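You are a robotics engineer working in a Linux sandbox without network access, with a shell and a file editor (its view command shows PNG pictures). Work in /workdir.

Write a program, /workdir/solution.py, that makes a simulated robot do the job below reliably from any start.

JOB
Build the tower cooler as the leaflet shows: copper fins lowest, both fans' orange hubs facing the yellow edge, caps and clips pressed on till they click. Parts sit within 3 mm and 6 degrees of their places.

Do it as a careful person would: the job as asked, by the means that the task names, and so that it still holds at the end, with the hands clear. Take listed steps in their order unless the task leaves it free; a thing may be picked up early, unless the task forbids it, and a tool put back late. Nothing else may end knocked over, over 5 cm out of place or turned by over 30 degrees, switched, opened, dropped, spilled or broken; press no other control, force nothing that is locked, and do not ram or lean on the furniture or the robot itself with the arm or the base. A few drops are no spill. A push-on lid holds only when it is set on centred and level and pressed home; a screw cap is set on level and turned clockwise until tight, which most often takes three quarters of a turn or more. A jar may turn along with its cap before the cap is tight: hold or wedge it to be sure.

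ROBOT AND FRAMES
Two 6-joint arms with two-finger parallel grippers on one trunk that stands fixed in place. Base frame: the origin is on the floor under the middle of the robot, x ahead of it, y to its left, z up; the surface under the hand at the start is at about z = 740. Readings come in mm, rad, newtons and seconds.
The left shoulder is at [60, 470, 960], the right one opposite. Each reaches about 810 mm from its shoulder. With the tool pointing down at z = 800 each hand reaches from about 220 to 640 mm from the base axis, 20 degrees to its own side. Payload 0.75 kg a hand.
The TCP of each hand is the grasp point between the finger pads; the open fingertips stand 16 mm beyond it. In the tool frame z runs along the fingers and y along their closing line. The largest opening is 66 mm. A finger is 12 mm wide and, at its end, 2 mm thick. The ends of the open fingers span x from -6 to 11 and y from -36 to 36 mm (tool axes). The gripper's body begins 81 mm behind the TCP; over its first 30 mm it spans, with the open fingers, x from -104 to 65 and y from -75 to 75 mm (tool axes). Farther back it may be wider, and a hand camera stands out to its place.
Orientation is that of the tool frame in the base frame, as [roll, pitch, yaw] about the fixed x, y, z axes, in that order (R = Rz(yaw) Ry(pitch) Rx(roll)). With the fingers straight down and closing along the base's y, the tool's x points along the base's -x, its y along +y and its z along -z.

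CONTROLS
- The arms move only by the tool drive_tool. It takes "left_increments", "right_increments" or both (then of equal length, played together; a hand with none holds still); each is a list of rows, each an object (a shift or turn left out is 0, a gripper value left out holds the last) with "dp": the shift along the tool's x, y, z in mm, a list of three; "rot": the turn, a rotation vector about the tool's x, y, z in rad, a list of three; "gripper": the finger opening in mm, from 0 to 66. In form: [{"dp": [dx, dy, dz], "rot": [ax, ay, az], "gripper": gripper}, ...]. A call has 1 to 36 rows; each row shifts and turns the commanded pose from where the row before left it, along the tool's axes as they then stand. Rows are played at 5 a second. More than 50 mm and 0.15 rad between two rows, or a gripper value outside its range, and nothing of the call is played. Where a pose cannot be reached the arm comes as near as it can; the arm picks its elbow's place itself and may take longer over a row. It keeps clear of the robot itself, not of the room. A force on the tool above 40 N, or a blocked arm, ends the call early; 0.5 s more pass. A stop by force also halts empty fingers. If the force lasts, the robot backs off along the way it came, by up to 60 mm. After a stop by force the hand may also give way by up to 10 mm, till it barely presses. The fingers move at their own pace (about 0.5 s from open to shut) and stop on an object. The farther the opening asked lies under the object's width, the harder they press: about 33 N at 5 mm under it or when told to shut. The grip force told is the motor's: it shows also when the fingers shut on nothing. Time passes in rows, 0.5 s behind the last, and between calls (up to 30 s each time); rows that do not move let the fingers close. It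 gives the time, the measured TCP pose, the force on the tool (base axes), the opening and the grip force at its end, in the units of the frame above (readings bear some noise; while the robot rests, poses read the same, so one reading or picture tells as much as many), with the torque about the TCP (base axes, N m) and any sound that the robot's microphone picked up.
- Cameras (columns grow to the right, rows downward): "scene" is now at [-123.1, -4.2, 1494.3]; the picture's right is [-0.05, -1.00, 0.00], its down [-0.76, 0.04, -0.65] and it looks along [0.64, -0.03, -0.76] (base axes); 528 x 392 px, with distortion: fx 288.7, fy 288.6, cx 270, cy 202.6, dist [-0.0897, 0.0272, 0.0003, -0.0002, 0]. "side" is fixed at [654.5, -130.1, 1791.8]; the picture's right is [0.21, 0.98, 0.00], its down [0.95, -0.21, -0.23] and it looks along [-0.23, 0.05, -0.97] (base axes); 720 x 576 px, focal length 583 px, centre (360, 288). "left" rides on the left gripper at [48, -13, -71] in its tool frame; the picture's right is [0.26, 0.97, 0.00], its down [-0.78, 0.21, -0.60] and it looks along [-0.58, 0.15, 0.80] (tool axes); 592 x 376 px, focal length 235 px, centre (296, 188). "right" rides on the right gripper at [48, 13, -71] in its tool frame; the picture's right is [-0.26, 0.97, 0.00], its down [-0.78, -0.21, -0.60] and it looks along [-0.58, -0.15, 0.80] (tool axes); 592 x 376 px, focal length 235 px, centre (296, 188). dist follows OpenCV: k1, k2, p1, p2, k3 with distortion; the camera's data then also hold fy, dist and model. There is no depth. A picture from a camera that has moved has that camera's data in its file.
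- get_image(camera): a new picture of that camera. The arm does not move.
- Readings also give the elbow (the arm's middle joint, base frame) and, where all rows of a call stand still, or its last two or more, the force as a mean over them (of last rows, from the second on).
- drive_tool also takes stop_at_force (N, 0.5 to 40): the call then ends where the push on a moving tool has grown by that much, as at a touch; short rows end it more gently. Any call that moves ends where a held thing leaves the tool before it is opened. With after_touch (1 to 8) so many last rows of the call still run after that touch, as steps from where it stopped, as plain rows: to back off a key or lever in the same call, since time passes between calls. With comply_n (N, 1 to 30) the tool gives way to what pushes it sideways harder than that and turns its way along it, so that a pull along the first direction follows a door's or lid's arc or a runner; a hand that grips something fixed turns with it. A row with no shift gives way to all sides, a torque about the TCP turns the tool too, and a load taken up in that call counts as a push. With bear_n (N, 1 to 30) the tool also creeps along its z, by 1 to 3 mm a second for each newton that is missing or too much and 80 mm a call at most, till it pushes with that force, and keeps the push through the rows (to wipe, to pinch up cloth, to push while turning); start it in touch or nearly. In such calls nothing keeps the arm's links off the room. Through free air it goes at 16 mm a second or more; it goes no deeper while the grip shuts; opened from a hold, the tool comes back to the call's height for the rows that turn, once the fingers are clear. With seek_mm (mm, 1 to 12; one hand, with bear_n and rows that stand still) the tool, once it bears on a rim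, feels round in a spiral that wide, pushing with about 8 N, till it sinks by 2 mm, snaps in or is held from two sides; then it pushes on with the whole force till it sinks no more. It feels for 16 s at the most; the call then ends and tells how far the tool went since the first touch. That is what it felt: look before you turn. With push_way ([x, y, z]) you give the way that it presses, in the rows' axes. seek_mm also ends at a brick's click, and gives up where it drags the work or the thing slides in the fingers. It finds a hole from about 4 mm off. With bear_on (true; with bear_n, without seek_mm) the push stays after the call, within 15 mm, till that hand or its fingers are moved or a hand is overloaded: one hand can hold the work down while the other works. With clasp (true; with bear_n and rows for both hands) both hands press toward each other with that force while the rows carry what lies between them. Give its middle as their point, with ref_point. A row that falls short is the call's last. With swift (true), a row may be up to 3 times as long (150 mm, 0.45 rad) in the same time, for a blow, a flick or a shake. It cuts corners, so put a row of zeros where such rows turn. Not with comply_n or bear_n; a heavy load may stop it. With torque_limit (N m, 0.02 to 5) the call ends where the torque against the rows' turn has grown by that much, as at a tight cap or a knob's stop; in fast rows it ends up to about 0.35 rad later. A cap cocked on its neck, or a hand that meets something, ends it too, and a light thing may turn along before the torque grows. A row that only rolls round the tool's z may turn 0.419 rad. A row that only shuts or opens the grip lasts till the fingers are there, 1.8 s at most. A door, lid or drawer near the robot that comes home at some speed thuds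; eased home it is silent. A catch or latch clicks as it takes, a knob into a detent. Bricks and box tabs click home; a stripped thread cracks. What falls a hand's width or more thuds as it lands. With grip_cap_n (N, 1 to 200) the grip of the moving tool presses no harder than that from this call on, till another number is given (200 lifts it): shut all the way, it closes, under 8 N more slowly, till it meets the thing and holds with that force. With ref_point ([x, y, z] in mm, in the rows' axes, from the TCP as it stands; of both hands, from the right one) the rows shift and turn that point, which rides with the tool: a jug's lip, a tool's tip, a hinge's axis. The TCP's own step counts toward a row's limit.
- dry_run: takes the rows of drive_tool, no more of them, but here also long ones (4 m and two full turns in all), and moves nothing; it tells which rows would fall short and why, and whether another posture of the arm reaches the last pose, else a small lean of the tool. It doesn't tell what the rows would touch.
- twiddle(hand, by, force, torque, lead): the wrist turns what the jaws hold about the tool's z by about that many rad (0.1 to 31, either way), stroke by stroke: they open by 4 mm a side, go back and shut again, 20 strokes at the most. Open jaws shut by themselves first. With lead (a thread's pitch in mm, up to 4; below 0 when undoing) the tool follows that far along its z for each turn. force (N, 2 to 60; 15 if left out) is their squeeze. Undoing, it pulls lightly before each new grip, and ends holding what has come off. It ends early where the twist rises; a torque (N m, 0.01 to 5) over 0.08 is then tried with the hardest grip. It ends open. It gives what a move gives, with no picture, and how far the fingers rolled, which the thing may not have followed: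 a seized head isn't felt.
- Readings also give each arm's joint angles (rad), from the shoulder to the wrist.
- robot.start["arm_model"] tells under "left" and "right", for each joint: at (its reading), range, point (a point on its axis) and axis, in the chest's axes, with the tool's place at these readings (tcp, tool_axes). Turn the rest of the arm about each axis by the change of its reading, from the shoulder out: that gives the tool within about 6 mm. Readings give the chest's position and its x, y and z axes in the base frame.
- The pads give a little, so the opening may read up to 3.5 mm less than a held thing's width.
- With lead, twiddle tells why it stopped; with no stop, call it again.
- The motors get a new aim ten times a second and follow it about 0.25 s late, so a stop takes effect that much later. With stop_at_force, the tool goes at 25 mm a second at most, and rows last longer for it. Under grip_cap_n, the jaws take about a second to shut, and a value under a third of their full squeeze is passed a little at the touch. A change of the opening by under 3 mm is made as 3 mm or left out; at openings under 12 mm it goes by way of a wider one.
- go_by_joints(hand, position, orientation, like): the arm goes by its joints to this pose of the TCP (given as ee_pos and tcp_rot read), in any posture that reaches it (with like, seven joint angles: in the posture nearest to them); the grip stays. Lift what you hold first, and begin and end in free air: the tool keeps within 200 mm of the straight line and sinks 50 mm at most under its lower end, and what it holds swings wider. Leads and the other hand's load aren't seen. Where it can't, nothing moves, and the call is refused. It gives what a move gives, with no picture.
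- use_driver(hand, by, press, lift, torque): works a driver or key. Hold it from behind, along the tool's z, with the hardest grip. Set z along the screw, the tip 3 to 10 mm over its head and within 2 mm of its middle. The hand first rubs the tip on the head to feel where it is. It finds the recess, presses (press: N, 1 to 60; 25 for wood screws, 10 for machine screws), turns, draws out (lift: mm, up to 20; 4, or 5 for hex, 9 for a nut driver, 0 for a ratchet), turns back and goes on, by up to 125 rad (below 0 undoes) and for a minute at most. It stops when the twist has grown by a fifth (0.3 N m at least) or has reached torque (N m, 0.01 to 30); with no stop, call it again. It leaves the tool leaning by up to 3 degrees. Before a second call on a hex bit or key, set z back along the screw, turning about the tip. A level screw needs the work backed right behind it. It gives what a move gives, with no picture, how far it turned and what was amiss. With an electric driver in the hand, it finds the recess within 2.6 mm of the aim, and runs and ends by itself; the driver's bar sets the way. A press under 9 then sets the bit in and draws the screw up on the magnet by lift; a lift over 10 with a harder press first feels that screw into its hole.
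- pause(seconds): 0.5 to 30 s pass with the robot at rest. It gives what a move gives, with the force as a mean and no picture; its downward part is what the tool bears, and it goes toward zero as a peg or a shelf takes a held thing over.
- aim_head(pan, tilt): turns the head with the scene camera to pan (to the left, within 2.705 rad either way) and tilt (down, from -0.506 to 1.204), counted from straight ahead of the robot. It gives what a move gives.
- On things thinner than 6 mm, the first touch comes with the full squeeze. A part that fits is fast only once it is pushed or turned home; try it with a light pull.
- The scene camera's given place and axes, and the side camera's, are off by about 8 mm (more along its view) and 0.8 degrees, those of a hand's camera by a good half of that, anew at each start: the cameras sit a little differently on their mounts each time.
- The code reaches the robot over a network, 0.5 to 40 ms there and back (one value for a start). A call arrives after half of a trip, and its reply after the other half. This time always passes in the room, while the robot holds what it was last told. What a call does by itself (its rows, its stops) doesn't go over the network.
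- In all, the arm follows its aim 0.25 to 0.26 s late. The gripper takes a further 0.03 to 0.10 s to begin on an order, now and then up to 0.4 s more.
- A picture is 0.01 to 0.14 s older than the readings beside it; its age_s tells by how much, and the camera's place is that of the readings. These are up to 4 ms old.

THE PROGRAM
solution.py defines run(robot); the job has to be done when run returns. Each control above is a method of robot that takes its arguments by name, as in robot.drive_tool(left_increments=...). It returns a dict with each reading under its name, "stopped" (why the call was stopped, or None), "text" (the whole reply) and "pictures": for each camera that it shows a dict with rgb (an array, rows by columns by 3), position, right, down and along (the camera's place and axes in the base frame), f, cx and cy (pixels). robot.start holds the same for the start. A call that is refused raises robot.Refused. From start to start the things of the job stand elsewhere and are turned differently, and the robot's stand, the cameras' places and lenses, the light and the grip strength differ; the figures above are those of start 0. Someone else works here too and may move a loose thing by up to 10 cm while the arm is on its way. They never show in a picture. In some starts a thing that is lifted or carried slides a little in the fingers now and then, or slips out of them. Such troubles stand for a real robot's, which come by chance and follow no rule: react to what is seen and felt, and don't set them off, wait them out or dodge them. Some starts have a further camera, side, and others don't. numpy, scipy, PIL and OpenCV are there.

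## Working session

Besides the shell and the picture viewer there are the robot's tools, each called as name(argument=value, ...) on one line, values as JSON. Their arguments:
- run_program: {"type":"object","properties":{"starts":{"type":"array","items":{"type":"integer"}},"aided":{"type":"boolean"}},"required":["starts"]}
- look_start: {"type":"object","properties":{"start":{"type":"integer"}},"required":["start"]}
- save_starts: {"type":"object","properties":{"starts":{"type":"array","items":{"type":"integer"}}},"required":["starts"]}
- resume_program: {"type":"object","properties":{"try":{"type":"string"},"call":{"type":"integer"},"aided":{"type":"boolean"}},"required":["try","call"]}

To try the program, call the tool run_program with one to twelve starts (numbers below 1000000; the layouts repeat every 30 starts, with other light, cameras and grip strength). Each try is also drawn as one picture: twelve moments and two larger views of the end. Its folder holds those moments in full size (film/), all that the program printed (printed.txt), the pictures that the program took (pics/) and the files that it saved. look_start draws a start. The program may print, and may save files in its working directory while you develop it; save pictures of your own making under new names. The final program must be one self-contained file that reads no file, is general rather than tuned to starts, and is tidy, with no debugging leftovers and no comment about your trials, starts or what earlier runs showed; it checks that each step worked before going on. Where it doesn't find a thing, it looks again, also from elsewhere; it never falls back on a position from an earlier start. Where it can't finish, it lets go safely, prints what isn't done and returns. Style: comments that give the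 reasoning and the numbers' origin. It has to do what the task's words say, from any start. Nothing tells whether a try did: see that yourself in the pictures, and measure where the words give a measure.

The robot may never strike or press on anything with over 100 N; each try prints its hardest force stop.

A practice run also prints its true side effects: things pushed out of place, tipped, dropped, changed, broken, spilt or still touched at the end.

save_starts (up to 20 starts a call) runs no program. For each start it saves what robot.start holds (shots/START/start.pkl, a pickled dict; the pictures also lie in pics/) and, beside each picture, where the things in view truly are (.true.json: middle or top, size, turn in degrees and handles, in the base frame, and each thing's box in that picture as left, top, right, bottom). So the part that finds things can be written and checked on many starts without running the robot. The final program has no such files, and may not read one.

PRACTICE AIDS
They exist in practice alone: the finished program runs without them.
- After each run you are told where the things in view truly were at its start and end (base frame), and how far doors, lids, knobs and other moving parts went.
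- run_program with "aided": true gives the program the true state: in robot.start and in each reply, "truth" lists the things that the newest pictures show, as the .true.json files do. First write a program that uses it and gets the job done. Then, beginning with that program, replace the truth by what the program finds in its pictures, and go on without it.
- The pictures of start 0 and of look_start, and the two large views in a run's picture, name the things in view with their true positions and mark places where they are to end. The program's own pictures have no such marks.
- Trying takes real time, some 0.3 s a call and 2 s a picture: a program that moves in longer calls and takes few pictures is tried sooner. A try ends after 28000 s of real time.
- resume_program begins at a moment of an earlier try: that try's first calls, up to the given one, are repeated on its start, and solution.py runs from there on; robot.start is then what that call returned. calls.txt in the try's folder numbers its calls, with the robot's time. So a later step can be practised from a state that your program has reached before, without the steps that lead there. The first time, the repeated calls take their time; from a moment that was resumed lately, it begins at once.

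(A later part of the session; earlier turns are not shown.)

```bash
cd /workdir && ls runs | tail -15 && wc -l src/*.py && cat runs/093_start354/printed.txt | cut -c1-200 | head -20 && ls runs/093_start354/pics | wc -l
```

```text
092_start463
092_start464
092_start465
093_start348
093_start349
093_start350
093_start351
093_start352
093_start353
093_start354
093_start355
093_start356
093_start357
093_start358
093_start359
    95 src/a_geom.py
    93 src/b_shape.py
   157 src/c_parts.py
   201 src/d_picture.py
   265 src/e_arm.py
   301 src/f_sight.py
   180 src/g_world.py
   355 src/h_bench.py
   385 src/i_plan.py
   371 src/j_skills.py
   156 src/k_site.py
   257 src/l_fitting.py
   122 src/m_job.py
    11 src/z_run.py
  2949 total
Stopped, as no aluminium can be found that lies fit for a grip.
Not put on: aluminium, aluminium, cover, cap, cap, cap, cap, fan, fan, clip, clip.
892
```

View /workdir/runs/093_start354/film.png

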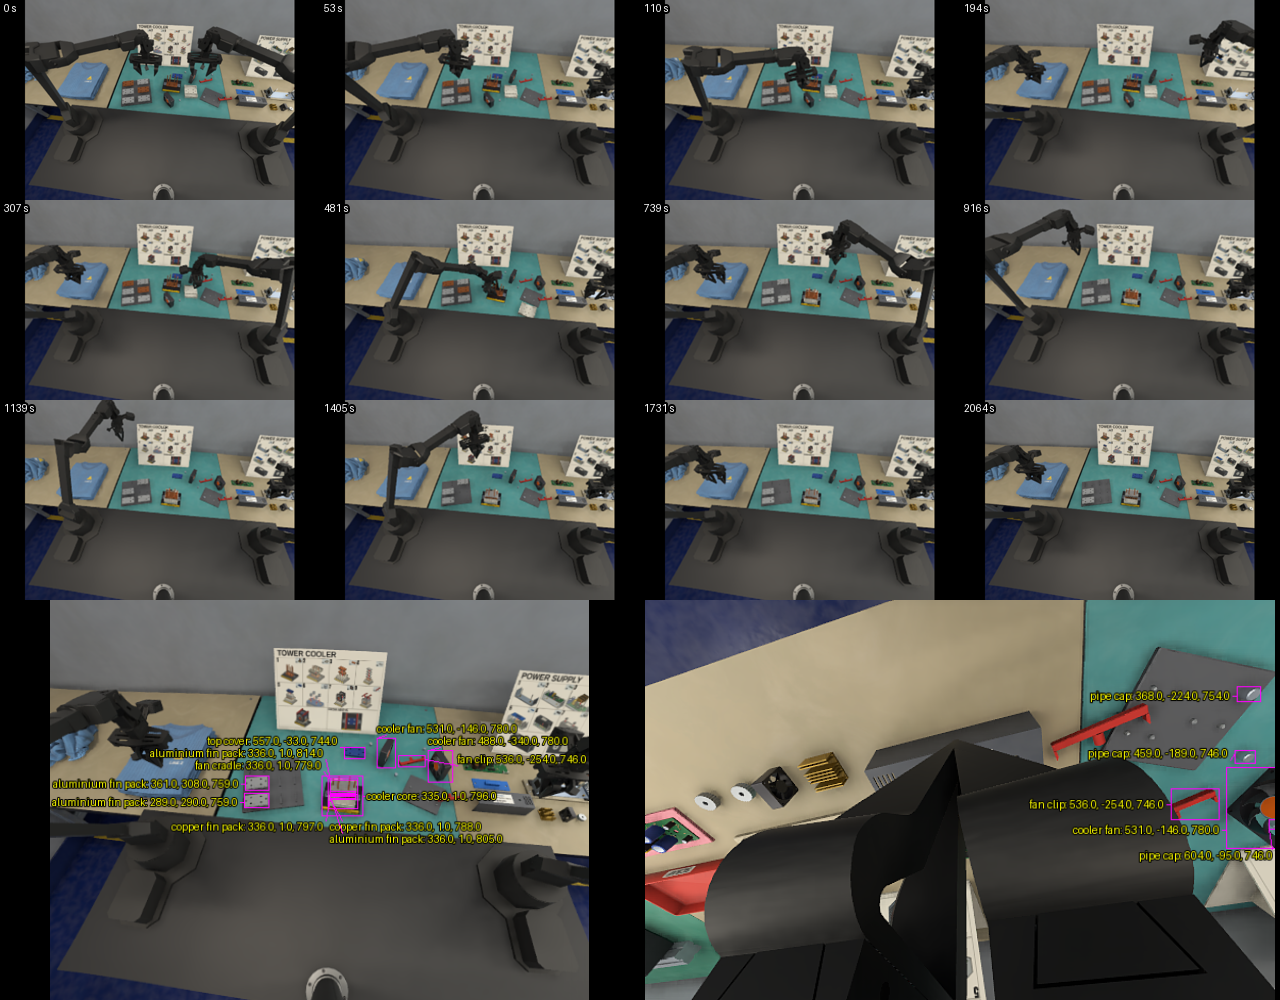

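```bash
cd /workdir && cat src/h_bench.py
```

```text
# Views that cover the bench: (x, y, the way the camera looks).  The second set looks from other
# sides, for what the first one missed.
VIEWS = [{"right": [(300, -110, 0.2), (420, -110, 0.2), (540, -110, 0.2), (670, -110, 0.2), (670, -380, 0.2), (540, -380, 0.2),
                    (420, -380, 0.2), (300, -380, 0.2), (400, -270, 1.7), (450, -80, 1.7), (520, -380, -1.2)],
          "left": [(300, 170, -0.2), (420, 170, -0.2), (540, 170, -0.2), (620, 60, -0.2), (400, 20, -1.8), (430, 250, 1.0)]},
         {"right": [(x, y, yaw) for y, yaw in ((-480, -1.0), (-330, 1.2), (-180, -0.6), (-30, 1.2)) for x in (290, 430, 570, 690)],
          "left": [(x, y, yaw) for y, yaw in ((300, -1.2), (120, 0.6)) for x in (300, 450, 600)]}]
CELL = BENCH[1, 0] - BENCH[0, 0]
GRID = len(set(BENCH[:, 1])), len(set(BENCH[:, 0]))
NOWHERE = np.zeros(GRID, bool)


def cells(points):
    """Row and column of the bench's grid under each point."""
    index = np.clip(np.rint((points[..., 1::-1] - BENCH[0, 1::-1]) / CELL), 0, np.subtract(GRID, 1)).astype(int)
    return index[..., 0], index[..., 1]


def hull(rows, columns):
    """The grid cells between these."""
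    return cv2.fillConvexPoly(np.zeros(GRID, np.uint8), cv2.convexHull(np.c_[columns, rows].astype(np.int32)), 1) > 0


def grown(mask, margin):
    """The grid cells within this distance of these; a negative margin shrinks them."""
    disc = cv2.getStructuringElement(cv2.MORPH_ELLIPSE, (2 * round(abs(margin) / CELL) + 1,) * 2)
    return (cv2.dilate if margin > 0 else cv2.erode)(mask.astype(np.uint8), disc) > 0


def broad(mask):
    """These grid cells, without the specks and spurs among them."""
    return grown(grown(mask, -8), 8)


def depth_in(mask):
    """For each grid cell, the distance to the nearest one that is not among these."""
    return CELL * cv2.distanceTransform(mask.astype(np.uint8), cv2.DIST_L2, 5)


def footprint(kind, pose, margin=0.0):
    """The grid cells under a part."""
    return grown(hull(*cells(corners_of(kind, pose))), margin)


def middle(part):
    return centre_of(part.kind, part.pose)


def believed(stays):
    """The best attested stays of each kind.  Larger parts go first, and what would stand
    inside one of them is some detail of it."""
    chosen = []
    for kind, count in COUNTS.items():
        taken = np.zeros(GRID, bool)
        for part in chosen:
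            if part.kind != "cover" or kind == "fan":
                taken |= footprint(part.kind, part.pose, 20 if kind == "fan" and part.kind in PACKS else 0)
        candidates = [s for s in stays if s.kind == kind and (kind == "clip" or not taken[cells(middle(s))])]
        chosen += sorted(candidates, key=lambda s: -s.evidence)[:count]
    return chosen


class Bench:
    """The parts that are still loose, the tower, and where the mat is bare."""

    def __init__(self, robot):
        self.arms = [Arm(robot, "left"), Arm(robot, "right")]
        self.loose = []
        self.lost = []                  # parts that are not where they were
        self.stuck = set()              # parts that can be neither lifted nor pushed, until something else has moved
        self.core = None
        self.sited = False              # whether the core stands where it is to be built on
        self.built = []                 # (kind, pose on the core) of what has been put on
        self.tower = SHAPES["core"]
        self.mat = np.zeros(GRID, bool)
        self.props = NOWHERE            # where other things than parts stand on the mat
        self.leeway = np.ones(GRID)     # the distance to those; negative under them
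        self.dead_ends = []             # the places at which something seemed to lie that could not be taken

    def other(self, arm):
        return self.arms[arm is self.arms[0]]

    def shape_of(self, part):
        return self.tower if part is self.core else SHAPES[part.kind]

    def standing(self, but=None):
        return [part for part in self.loose + [self.core] if part not in (None, but)]

    def add_to_tower(self, kind, seat):
        """The more play a part has on the tower, the less its edges say about where the rods are."""
        self.built.append((kind, seat))
        self.tower = Shape().add(self.tower).add(SHAPES[kind], seat, {"cap": 1.0, "cover": 0.5, "cradle": 0.5}.get(kind, 0.1))

    def take_away(self, part):
        """What lay with bare mat all round it leaves bare mat."""
        self.loose.remove(part)
        self.stuck.clear()
        under = footprint(part.kind, part.pose, 12 if part.kind == "fan" else 8)
        around = footprint(part.kind, part.pose, 20) & ~under
        for other in self.standing():
            around &= ~footprint(other.kind, other.pose, 8)
        if around.any() and self.mat[around].mean() > 0.85:
            self.mat |= under & ~self.props

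    def lose(self, part):
        """Note that a part has to be looked for; returns the trouble to be raised."""
        if part in self.loose:
            self.take_away(part)
        self.lost.append(part)
        return Trouble("the %s is not where it was" % part.kind)

    def note_mat(self, picture):
        """Where a picture shows bare mat, but not so far off and so aslant that a pixel spans over 5 mm of it."""
        pixels, sights = picture.project(BENCH + TABLE * UP), picture.eye - BENCH - TABLE * UP
        sharp = norm(sights, axis=1) ** 2 < 5 * picture.focal * sights[:, 2]
        bare = cv2.erode(colours(picture)["mat"].astype(np.uint8), np.ones((2, 2), np.uint8))
        self.mat |= (sharp & picture.shows(pixels) & (picture.at(bare, pixels) > 0)).reshape(GRID)
        self.note_props(self.props & ~broad(self.mat))      # specks of mat may be only mirrored in a cap

    def find_props(self):
        """Whatever covers a wide patch of the mat and is no part is a prop: the packs' tray, a plate with pegs, the leaflet."""
        covered = hull(*np.nonzero(broad(self.mat))) & ~self.mat
        for part in self.standing():
            if part.kind in ("core", "cradle", "cover", "fan"):
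                covered &= ~footprint(part.kind, part.pose, 4)
        self.note_props(covered & grown(grown(covered, -16), 24))

    def note_props(self, props):
        self.props = broad(props)
        inside, outside = depth_in(self.props), np.minimum(depth_in(~self.props), 99)
        self.leeway = gaussian_filter(np.where(self.props, CELL / 2 - inside, outside - CELL / 2), 0.7)

    def leeway_of(self, points):
        """How far these points keep from the props.  The flat ones are 8 mm high, and a grip may be 2 mm too high."""
        low = points[points[:, 2] < TABLE + 6]
        return map_coordinates(self.leeway, (low - BENCH[0]).T[1::-1] / CELL, order=1, mode="nearest").min(initial=99)

    @property
    def brink(self):
        """The x beyond which nothing bounces off the bench if it is dropped: 130 mm behind the mat's front edge."""
        return BENCH[0, 0] + CELL * np.argmax(self.mat.mean(0) > 0.3) + 130

    def look(self, arm):
        picture = arm.look()
        self.note_mat(picture)
        return picture

    def view(self, arm, target, distance, yaw=None):
        """A picture of a place, or None if the arm cannot get one."""
        pose = arm.viewpoint(np.asarray(target, float), distance, yaw)
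        if pose is not None and arm.load is None:
            self.other(arm).park()
            arm.travel(pose, grip=0)
            return arm.look()

    def nearest_arm(self, place):
        return min(self.arms, key=lambda arm: (arm.load is not None, norm(place - arm.shoulder)))

    def closer_views(self, part, k):
        """Two views from either side of a part; the larger k, the more from the side."""
        place = middle(part)
        arm = self.nearest_arm(place)
        if part.kind == "fan" and k and not part.awkward:       # its faces show best at the wide picture's ends
            outward = np.arctan2(*(place - arm.shoulder)[1::-1])
            return [(arm, place + side * (60 + 30 * k) * part.pose[:3, 1], 250, outward + wrap(heading(part.pose) - outward, np.pi)) for side in (-1, 1)]
        yaws = np.array([-1, 1]) * (0.4 + 0.5 * k)
        if part.kind == "cradle" or part.awkward:       # these fill the picture's clear band from top to bottom
            return [(arm, place + np.sign(yaw) * carry(turn(z=yaw), (0, 60, 0)), 270, yaw) for yaw in yaws]
        return [(arm, place + np.sign(yaw) * 50 * part.pose[:3, level_axis(part.pose)], 260, yaw) for yaw in yaws]

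    def wide_views(self, views):
        return [(arm, (x, y, TABLE), 370, yaw) for arm in self.arms[::-1] for x, y, yaw in views[arm.side]]

    # ---- finding everything
    def survey(self):
        """Look over the whole bench, and again closely at whatever stays doubtful."""
        pictures, sightings = [], []

        def take(views):
            for picture in filter(None, (self.view(*view) for view in views)):
                pictures.append(copy.copy(picture))     # without the large maps that are made next
                sightings.extend(Sighting(picture, kind, fit) for kind, fit in parts_in(picture))
            return believed(reconciled(self.arms, sightings))

        for views in VIEWS:
            parts = take(self.wide_views(views))
            for k in range(3):
                closer = [view for part in parts if part.doubtful for view in self.closer_views(part, k)]
                parts = take(closer) if closer else parts
            if len(parts) == sum(COUNTS.values()) and not any(part.doubtful for part in parts):
                break
        while pictures:
            picture = pictures.pop()
            picture.camera = picture.arm.pose_at(picture.q) @ picture.arm.mount
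            self.note_mat(picture)
        for part in parts:
            print("   survey", part.kind, part.pose[:3, 3], round(lean(part.pose) / DEG), round(part.evidence, 2), round(part.hub, 2))
            part.settle()
            if part.kind == "cap" and any(p.kind == "cover" and footprint(p.kind, p.pose)[cells(middle(part))] for p in parts):
                part.pose = level(part.pose, TABLE + PLATE)
        # What has not been seen is searched for one by one, beginning in the middle of the bench.
        self.lost = [Stay(kind, shift(450, -100, TABLE)) for kind in COUNTS for _ in range(COUNTS[kind] - sum(p.kind == kind for p in parts))]
        self.core = next(part for part in parts + self.lost if part.kind == "core")
        self.loose = [part for part in parts if part is not self.core]
        self.find_props()

    # ---- finding one part again
    def screens_for(self, part):
        """(shape, pose) of what may hide some of a part."""
        return [(self.shape_of(p), p.pose) for p in self.standing(part) if norm(p.pose[:3, 3] - part.pose[:3, 3]) < 160]

    def unaccounted(self, part, pose):
        """Whether what was seen at this pose can be this part: it is not one that is known, or some detail of one."""
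        place, (apart, clear) = centre_of(part.kind, pose), (8, 3) if part.kind == "cap" else (14, 0)
        if sum(norm(place - other) < 12 for other in self.dead_ends) > 1:
            return False
        return corners_of(part.kind, pose)[:, 2].min() > TABLE - 20 and all(
            norm(middle(p) - place) > apart if p.kind == part.kind else self.shape_of(p).depth(carry(inv(p.pose), place[None]))[0] < -clear
            for p in self.standing(part))

    def borne(self, stay):
        """Whether the bench, a prop or a part is under what was seen.  If not, it may be a drawing in the leaflet."""
        corners = corners_of(stay.kind, stay.pose)
        return corners[:, 2].min() < TABLE + 20 or any(
            self.shape_of(p).depth(carry(inv(p.pose), corners)).max() > -15 for p in self.standing())

    def strays(self, picture, part):
        """Sightings of this part's kind, however it lies, that no known part accounts for."""
        kind, others = part.kind, self.standing(part)
        tower = [(self.tower, self.core.pose)] * (part is not self.core)

        def unknown(fit):
            return self.unaccounted(part, fit.pose)

        if kind == "cap":       # a sighting does not tell its height, so the known caps are blanked out
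            for pose in [p.pose for p in others if p.kind == kind] + [self.core.pose @ seat for k, seat in self.built if k == kind]:
                picture.blind |= picture.outline(SHAPES[kind], pose, 2)
            fits = sorted(caps_in(picture, tower), key=lambda fit: norm((fit.pose - part.pose)[:2, 3]))
            return [Sighting(picture, kind, fit) for fit in fits]
        fits = list(filter(unknown, sighted(picture, kind, lies_of(kind)[0])))
        if not any(fit.share > 0.85 for fit in fits):
            # It may lie on the tower; or against or under something, and have no outline on that side.
            on_tower, blanked = BENCH[norm((BENCH - self.core.pose[:3, 3])[:, :2], axis=1) < 75], copy.copy(picture)
            blanked.blind = np.bitwise_or.reduce([picture.blind] + [picture.outline(self.shape_of(p), p.pose, 2) for p in others])
            for view, rise, places in ((picture, 0, BENCH), (picture, 40, on_tower), (picture, 100, on_tower), (blanked, 0, BENCH)):
                for lie in lies_of(kind):
                    fits += filter(unknown, sighted(view, kind, lie._replace(rest=shift(z=rise) @ lie.rest), True, places))
        return [Sighting(picture, kind, fit, tower) for fit in distinct(fits, lambda pose: centre_of(kind, pose))]

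    def sight_again(self, picture, part, stay):
        """The sightings of a lost part near where it was last seen: from some sides a clip or a
        cradle looks much the same whichever way up it is."""
        if part.kind == "cap":
            misses = [(norm(picture.project(s.pose[:3, 3]) - picture.project(stay.pose[:3, 3])), s) for s in self.strays(picture, part)]
            return [s for miss, s in sorted(misses, key=lambda item: item[0])[:1] if miss < 25]

        def fit_from(pose, spread):
            starts = [turned(pose, a * DEG, centre) for a in (-6, 0, 6)]
            fit = picture.find(SHAPES[part.kind], starts, 20, spread, screens, 5)
            return picture.fit(SHAPES[part.kind], fit.pose, spread, screens=screens)

        def fit_turned(x, y):
            fit = fit_from(stay.pose @ shift(*centre) @ turn(x * DEG, y * DEG) @ shift(*-centre), (15, 15, 15, 0.15, 0.15, 0.15))
            square = grounded(part.kind, fit.pose)
            if square is not None:      # that is how most things come to rest, so it is believed if it fits about as well
                other = fit_from(square, prior_in(inv(square)[:3, :3], (15, 15, 2, 0.008, 0.008, 0.15)))
                fit = other if other.share > fit.share - 0.04 else fit
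            return fit if convincing(picture, part.kind, fit) and fit.seen > 50 else None

        screens, centre, fits = self.screens_for(stay) if part is not self.core else (), centre_of(part.kind, np.eye(4)), []
        for roll in {"clip": (0, 90, 180, 270), "cradle": (0, 180)}.get(part.kind, (0,)):
            fits += filter(None, [fit_turned(0, roll)])
            if part.kind not in ("core", "clip") and not any(fit.share > 0.85 and fit.seen > 150 for fit in fits):
                # What leans on something may have been taken for upright, or the other way round.
                leaning = filter(None, (fit_turned(x, roll + y) for x, y in ((30, 0), (-30, 0), (0, 30), (0, -30))))
                fits += sorted(leaning, key=lambda fit: fit.merit)[-1:]
        return [Sighting(picture, part.kind, fit, screens) for fit in fits]

    def examine(self, part, views):
        """Whether further views bear out these (lists of sightings) of a lost part; if so it gets its new pose."""
        stay = consensus(views)
        for k in range(3):
            for picture in filter(None, (self.view(*view) for view in self.closer_views(stay, k))):
                views.append(self.sight_again(picture, part, stay))
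                stay = consensus(views)
            print("   examine", part.kind, middle(stay), round(lean(stay.pose) / DEG), [[(round(s.share, 2), s in stay.sightings) for s in v] for v in views], round(stay.hub, 2))
            if len(stay.sightings) <= k + 1:
                return False
            if not stay.doubtful:
                break
        if stay.doubtful or stay.sunken or not self.borne(stay) or not self.unaccounted(part, stay.pose):
            return False
        stay.settle()
        if part.kind == "cap" and norm(middle(stay) - middle(part)) < 12:       # these views do not tell how it lies
            stay.pose = shift(*middle(stay) - middle(part)) @ part.pose
        part.pose, part.flat, part.rest = stay.pose, stay.flat, stay.rest
        return True

    def look_for(self, part, views, tried):
        """Whether one of these views shows a lost part.  No place is tried more than twice."""
        for picture in filter(None, (self.view(*view) for view in views)):
            self.note_mat(picture)
            if part is self.core and self.built:        # its colours are covered up by now
                if self.measure(picture, part, 110, range(-40, 41, 10), least=0.6):
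                    return True
                continue
            for sighting in self.strays(picture, part):
                if sum(norm(centre_of(part.kind, sighting.pose) - place) < 25 for place in tried) < 2:
                    tried.append(centre_of(part.kind, sighting.pose))
                    if self.examine(part, [[sighting] + self.sight_again(picture, part, Stay(part.kind, sighting.pose))]):
                        return True
        return False

    def look_round(self, part, place):
        """Whether slanting views from all round a place, taken together, show a lost part.
        One picture alone seldom tells how something leans."""
        views = [(self.nearest_arm(place), place + side * carry(turn(z=yaw), (0, 130, 0)), 320, yaw) for yaw in (0.8, 0, -0.8) for side in (-1, 1)]
        pictures = list(filter(None, (self.view(*view) for view in views)))
        poses = carved(pictures, part.kind, place, [(self.shape_of(p), p.pose) for p in self.standing()]) if pictures else ()
        options = [[self.sight_again(picture, part, Stay(part.kind, pose)) for picture in pictures] for pose in poses]
        options = [(consensus(views), views) for views in options if any(views)]
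        options.sort(key=lambda option: -sum(s.merit for s in option[0].sightings))
        print("   round", [(middle(stay).round(), round(lean(stay.pose) / DEG), len(stay.sightings), round(stay.evidence, 2)) for stay, _ in options])
        return any(self.examine(part, views) for stay, views in options[:3] if len(stay.sightings) > 1 and self.unaccounted(part, stay.pose))

    def find_again(self, part, everywhere=True):
        """Look for a lost part, first around its last place; whether it was found."""
        last, tried = part.pose[:3, 3] * (1, 1, 0) + TABLE * UP, []
        found = (self.look_for(part, [(self.nearest_arm(last), last, 340, yaw) for yaw in (None, 1.0, -1.0)], tried)
                 or everywhere and (part.kind not in ("core", "cap") and self.look_round(part, last)
                                    or self.look_for(part, [view for views in VIEWS for view in self.wide_views(views)], tried)))
        self.loose += [part] * (found and part is not self.core)
        return found

    # ---- finding one part exactly
    def has_ground(self, cap, pose):
        """Whether a cap could rest at this pose: on the bench, well onto a prop, on a part, or on something beside the mat."""
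        place = centre_of("cap", pose)
        grounds = [self.leeway < -3, *(footprint(p.kind, p.pose) for p in self.standing(cap)), ~grown(self.mat, 12)]
        return place[2] < TABLE + 10 or any(ground[cells(place)] for ground in grounds)

    def measure(self, picture, part, reach, turns=(0,), screens=(), least=0.5):
        """Update a part's pose from a picture, if at least this share of its edges is found."""
        screens = list(screens) + self.screens_for(part)
        if part.kind == "cap":
            fits, least = cap_near(picture, part.pose, reach), 0.33     # shiny as it is, its outline is faint in places
            fit = max(fits, key=lambda fit: fit.share + 0.04 * (fit is fits[0]) + 0.2 * self.has_ground(part, fit.pose))
        else:
            start, spread = part.resting(), (10, 10, 1.5, 0.004, 0.004, 0.1) if part.flat else (10, 10, 2.5, 0.025, 0.025, 0.1)
            fit = picture.find(self.shape_of(part), [turned(start, a * DEG) for a in turns], reach, prior_in(inv(start)[:3, :3], spread), screens)
        print("   measure", part.kind, round(fit.share, 2), round(fit.seen), offset(part.pose, fit.pose) * (1, 1, 1, 57, 57, 57),
              "" if part.kind == "cap" else painted(picture, PAINT[part.kind], fit.pose)[:, 0])
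        if fit.share > least:
            part.pose = fit.pose
        return fit.share > least
```

```bash
cd /workdir && cat src/d_picture.py
```

```text
# ======================================================================================
# Pictures: a shape's pose is found by laying its edges on the picture's edges.
# ======================================================================================
class Fit:
    """A pose, how well the picture pins it down (information matrix, in its own axes), the
    share of its visible edges that were found, and how much edge was visible."""

    def __init__(self, pose, info, share, seen):
        self.pose, self.info, self.share, self.seen = pose, info, share, seen
        self.merit = share * seen ** 0.3    # of two poses that fit alike, the one that explains more is right


class Picture:
    """A hand camera's picture.  Poses go in and out in the frame in which `camera` is given."""

    def __init__(self, data, camera):
        self.rgb = np.asarray(data["rgb"])
        self.focal = float(data["f"])
        self.centre = np.array([data["cx"], data["cy"]], float) - 0.5
        self.size = np.array(self.rgb.shape[1::-1])
        self.camera = camera
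        self.blind = np.zeros(self.rgb.shape[:2], np.uint8)
        self.arm = self.q = None    # who took it, and at which joint readings

    def image(self):
        return cv2.GaussianBlur(self.rgb.astype(np.float32), (0, 0), 0.6)

    def slopes(self):
        return [cv2.Sobel(self.image, -1, *d) / 8 for d in ((1, 0), (0, 1))]

    def faint(self):
        """The least slope that counts as an edge.  Most of a picture is plain, so the median measures the grain."""
        return max(4.0, 3.5 * float(np.median(norm(self.slopes[0][::3, ::3], axis=2))))

    @property
    def eye(self):
        return self.camera[:3, 3]

    def project(self, points):
        X = (np.asarray(points, float) - self.eye) @ self.camera[:3, :3]
        return X[..., :2] / np.maximum(X[..., 2:], 1.0) * self.focal + self.centre

    def on_plane(self, pixels, z):
        """Where the rays through these pixels meet the level z."""
        p = (np.asarray(pixels, float) - self.centre) / self.focal
        rays = np.concatenate([p, np.ones_like(p[..., :1])], -1) @ self.camera[:3, :3].T
        return self.eye + rays * (z - self.eye[2]) / np.minimum(rays[..., 2:], -1e-3)

    def at(self, layer, pixels):
        p = np.clip(np.rint(pixels), 0, self.size - 1).astype(int)
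        return layer[p[..., 1], p[..., 0]]

    def shows(self, pixels):
        return ((pixels > 2) & (pixels < self.size - 3)).all(-1) & (self.at(self.blind, pixels) == 0)

    def outline(self, shape, pose, grow=0):
        """A mask of where a shape appears."""
        mask = np.zeros_like(self.blind)
        for _, _, corners in shape.solids:
            X = carry(pose, corners)
            X = X[(X - self.eye) @ self.camera[:3, 2] > 2]
            if len(X) > 2:
                hull = cv2.convexHull(np.rint(np.clip(self.project(X), -2e4, 2e4)).astype(np.int32))
                cv2.fillConvexPoly(mask, hull, 1)
        return cv2.dilate(mask, np.ones((2 * grow + 1,) * 2, np.uint8))

    def edges_of(self, shape, pose, screens=(), whole=False):
        """The shape's edge points that face the camera and aren't behind a screen (shape, pose);
        unless whole, only those in the clear part of the picture."""
        e = shape.seen_from(carry(inv(pose), self.eye))
        if not whole:
            e = e[self.shows(self.project(carry(pose, e[:, :3])))]
        for other, other_pose in screens:
            back = inv(other_pose)
            e = e[~other.hides(carry(back, self.eye), carry(back @ pose, e[:, :3]), 0.6)]
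        return e

    def linearise(self, e, pose):
        """Pixels, normals, and the pixels' motion along the normals per motion of the pose."""
        T = inv(self.camera) @ pose
        X = carry(T, e[:, :3])
        X[:, 2] = np.maximum(X[:, 2], 1.0)
        pixels = self.project(carry(pose, e[:, :3]))
        along = unit(self.project(carry(pose, e[:, :3] + 0.1 * e[:, 3:6])) - pixels)
        normals = np.c_[along[:, 1], -along[:, 0]]
        g = self.focal / X[:, 2:] * np.c_[normals, -(normals * X[:, :2]).sum(1) / X[:, 2]] @ T[:3, :3]
        return pixels, normals, np.c_[g, np.cross(e[:, :3], g)]

    def edges_near(self, pixels, normals, reach):
        """Offsets and merits of the three strongest colour steps along each normal."""
        s = np.arange(-reach - 1, reach + 1.01, 0.5)
        line = pixels[:, None] + normals[:, None] * s[:, None]
        beside = np.c_[-normals[:, 1], normals[:, 0]][:, None]
        profile = sum(cv2.remap(self.image, (line + a * beside).astype(np.float32), None, cv2.INTER_LINEAR,
                                borderMode=cv2.BORDER_REPLICATE) for a in (-1.2, 0, 1.2)) / 3
        slope = norm(profile[:, 2:] - profile[:, :-2], axis=2)
        a, b, c = slope[:, :-2], slope[:, 1:-1], slope[:, 2:]
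        peaks = np.where((b > a) & (b >= c), b, 0)
        places = s[2:-2] + np.clip(0.25 * (a - c) / np.minimum(a - 2 * b + c, -1e-6), -0.25, 0.25)
        best = np.argsort(-peaks, 1)[:, :3]
        peaks = np.take_along_axis(peaks, best, 1)
        merit = peaks ** 3 / (peaks ** 3 + self.faint ** 3) * np.sqrt(peaks / (peaks[:, :1] + 1e-6))
        return np.take_along_axis(places, best, 1), merit

    def fit(self, shape, pose, spread, reaches=(4, 2.5, 1.5), screens=(), expected=None):
        """Refine a pose.  `spread` is how far it may lie from `expected` (six deviations or an
        information matrix).  Each edge point is drawn to the steps near it, ever more choosily."""
        prior = np.diag(np.asarray(spread, float) ** -2) if np.ndim(spread) == 1 else spread
        expected = pose if expected is None else expected
        for reach in reaches:
            e = self.edges_of(shape, pose, screens)
            if len(e) < 8:
                return Fit(pose, np.zeros((6, 6)), 0.0, 0.0)
            pixels, normals, J = self.linearise(e, pose)
            places, merit = self.edges_near(pixels, normals, reach)
            x, x0 = np.zeros(6), offset(expected, pose)
            for width in np.geomspace(0.6 * reach, 0.3 * reach, 6):
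                pull = merit * np.exp(-0.5 * ((places - (J @ x)[:, None]) / width) ** 2)
                total = pull.sum(1)
                # Neighbouring points err alike, so each counts as if it were off by twice the width.
                weight = e[:, 13] * total / (total + 0.2) / (2 * width) ** 2
                info = J.T @ (J * weight[:, None])
                x = np.linalg.solve(info + prior, J.T @ (weight * (pull * places).sum(1) / (total + 1e-9)) - prior @ x0)
            pose = pose @ step(x)
        found = (merit * np.exp(-0.5 * ((places - (J @ x)[:, None]) / 0.8) ** 2)).max(1)
        return Fit(pose, info, float(found @ e[:, 13] / e[:, 13].sum()), float(e[:, 13].sum()))

    def maps(self):
        """For eight directions: how clearly an edge with that normal passes near each pixel."""
        (gx, gy), maps = self.slopes, []
        xx, xy, yy = (gx * gx).sum(2), (gx * gy).sum(2), (gy * gy).sum(2)
        for a in np.arange(8) * np.pi / 8:
            energy = np.cos(a) ** 2 * xx + np.sin(2 * a) * xy + np.sin(a) ** 2 * yy
            clear = energy / (energy + (1.3 * self.faint) ** 2) * (energy / (xx + yy + 1e-3)) ** 3
            clear = cv2.dilate(clear.astype(np.float32), np.ones((2, 2), np.uint8), anchor=(0, 0))
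            maps.append(cv2.GaussianBlur(clear, (0, 0), 0.9))
        return np.array(maps)

    def search(self, shape, poses, reach, screens=(), keep=3):
        """Slide each of the poses level, up to `reach` either way; the best few, best first."""
        found = []
        for pose in poses:
            e = self.edges_of(shape, pose, screens, whole=True)
            if len(e) < 8:
                continue
            e = e[::len(e) // 140 + 1]
            _, normals, _ = self.linearise(e, pose)
            way = np.rint(np.arctan2(normals[:, 1], normals[:, 0]) * 8 / np.pi).astype(int) % 8
            pitch = 1.6 * norm(pose[:3, 3] - self.eye) / self.focal
            ticks = np.arange(-int(reach / pitch), int(reach / pitch) + 1) * pitch
            slides = np.stack(np.meshgrid(ticks, ticks, [0.0]), -1).reshape(-1, 3)
            pixels = self.project(carry(pose, e[:, :3]) + slides[:, None])
            p = np.clip(np.rint(pixels - 0.5), 0, self.size - 1).astype(int)
            # A point out of sight neither proves nor disproves the pose.
            scores = np.where(self.shows(pixels), self.maps[way, p[..., 1], p[..., 0]], 0.25) @ e[:, 13] / e[:, 13].sum()
            for _ in range(2):
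                i = scores.argmax()
                found.append((scores[i], shift(*slides[i]) @ pose))
                scores[norm(slides - slides[i], axis=1) < 2.5 * pitch] = -1
        found.sort(key=lambda item: -item[0])
        return [pose for _, pose in found[:keep]]

    def find(self, shape, poses, reach, spread, screens=(), keep=3):
        """Search, refine the best few, and take the one that shows most edge."""
        fits = [self.fit(shape, pose, spread, screens=screens) for pose in self.search(shape, poses, reach, screens, keep)]
        return max(fits, key=lambda fit: fit.merit, default=Fit(poses[0], np.zeros((6, 6)), 0.0, 0.0))


def camera_mount(shots, nominal):
    """The camera's true pose in the tool frame, from where the dark fingers appear in these (picture's
    data, opening).  The mount is off by about 4.5 mm and 0.45 degrees, which is much for a grasp."""
    views, pose = [(Picture(data, nominal), finger_shape(opening)) for data, opening in shots], np.eye(4)

    def outline(picture, fingers):
        eye, e, rim = carry(inv(pose), picture.eye), picture.edges_of(fingers, pose), Shape()
        sides = [((eye - e[:, :3]) * e[:, k:k + 3]).sum(1) > 0 for k in (6, 9)]
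        rim.edges = e[sides[0] != sides[1]]
        return rim

    for reach, pitch in ((16, 1.6), (3, 0.6)):
        ticks = np.arange(-reach, reach + 0.01, pitch)
        slides, contrast = lattice(ticks, ticks, ticks), 0
        for picture, fingers in views:
            e, bright = outline(picture, fingers).edges, cv2.GaussianBlur(np.log(picture.image.sum(2) + 30), (0, 0), 1.5)
            _, normals, J = picture.linearise(e, pose)
            outward = 2 * pitch * normals * np.sign((J[:, :3] * (e[:, 6:9] + e[:, 9:12])).sum(1))[:, None]
            pixels = picture.project(carry(pose, e[:, :3]) + slides[:, None])
            contrast += np.clip(picture.at(bright, pixels + outward) - picture.at(bright, pixels - outward), -0.5, 0.7).mean(1)
        pose = shift(*slides[contrast.argmax()]) @ pose
    known, expected = prior_in(np.eye(3), (5, 5, 5, 0.006, 0.006, 0.006)), np.eye(4)
    for picture, fingers in views:      # each picture adds to what the others have told
        fit = picture.fit(outline(picture, fingers), pose, known, expected=expected)
        known, expected, pose = known + fit.info, fit.pose, fit.pose
        print("   mount", round(fit.share, 2), offset(np.eye(4), pose) * (1, 1, 1, 57, 57, 57))
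    return inv(pose) @ nominal
```

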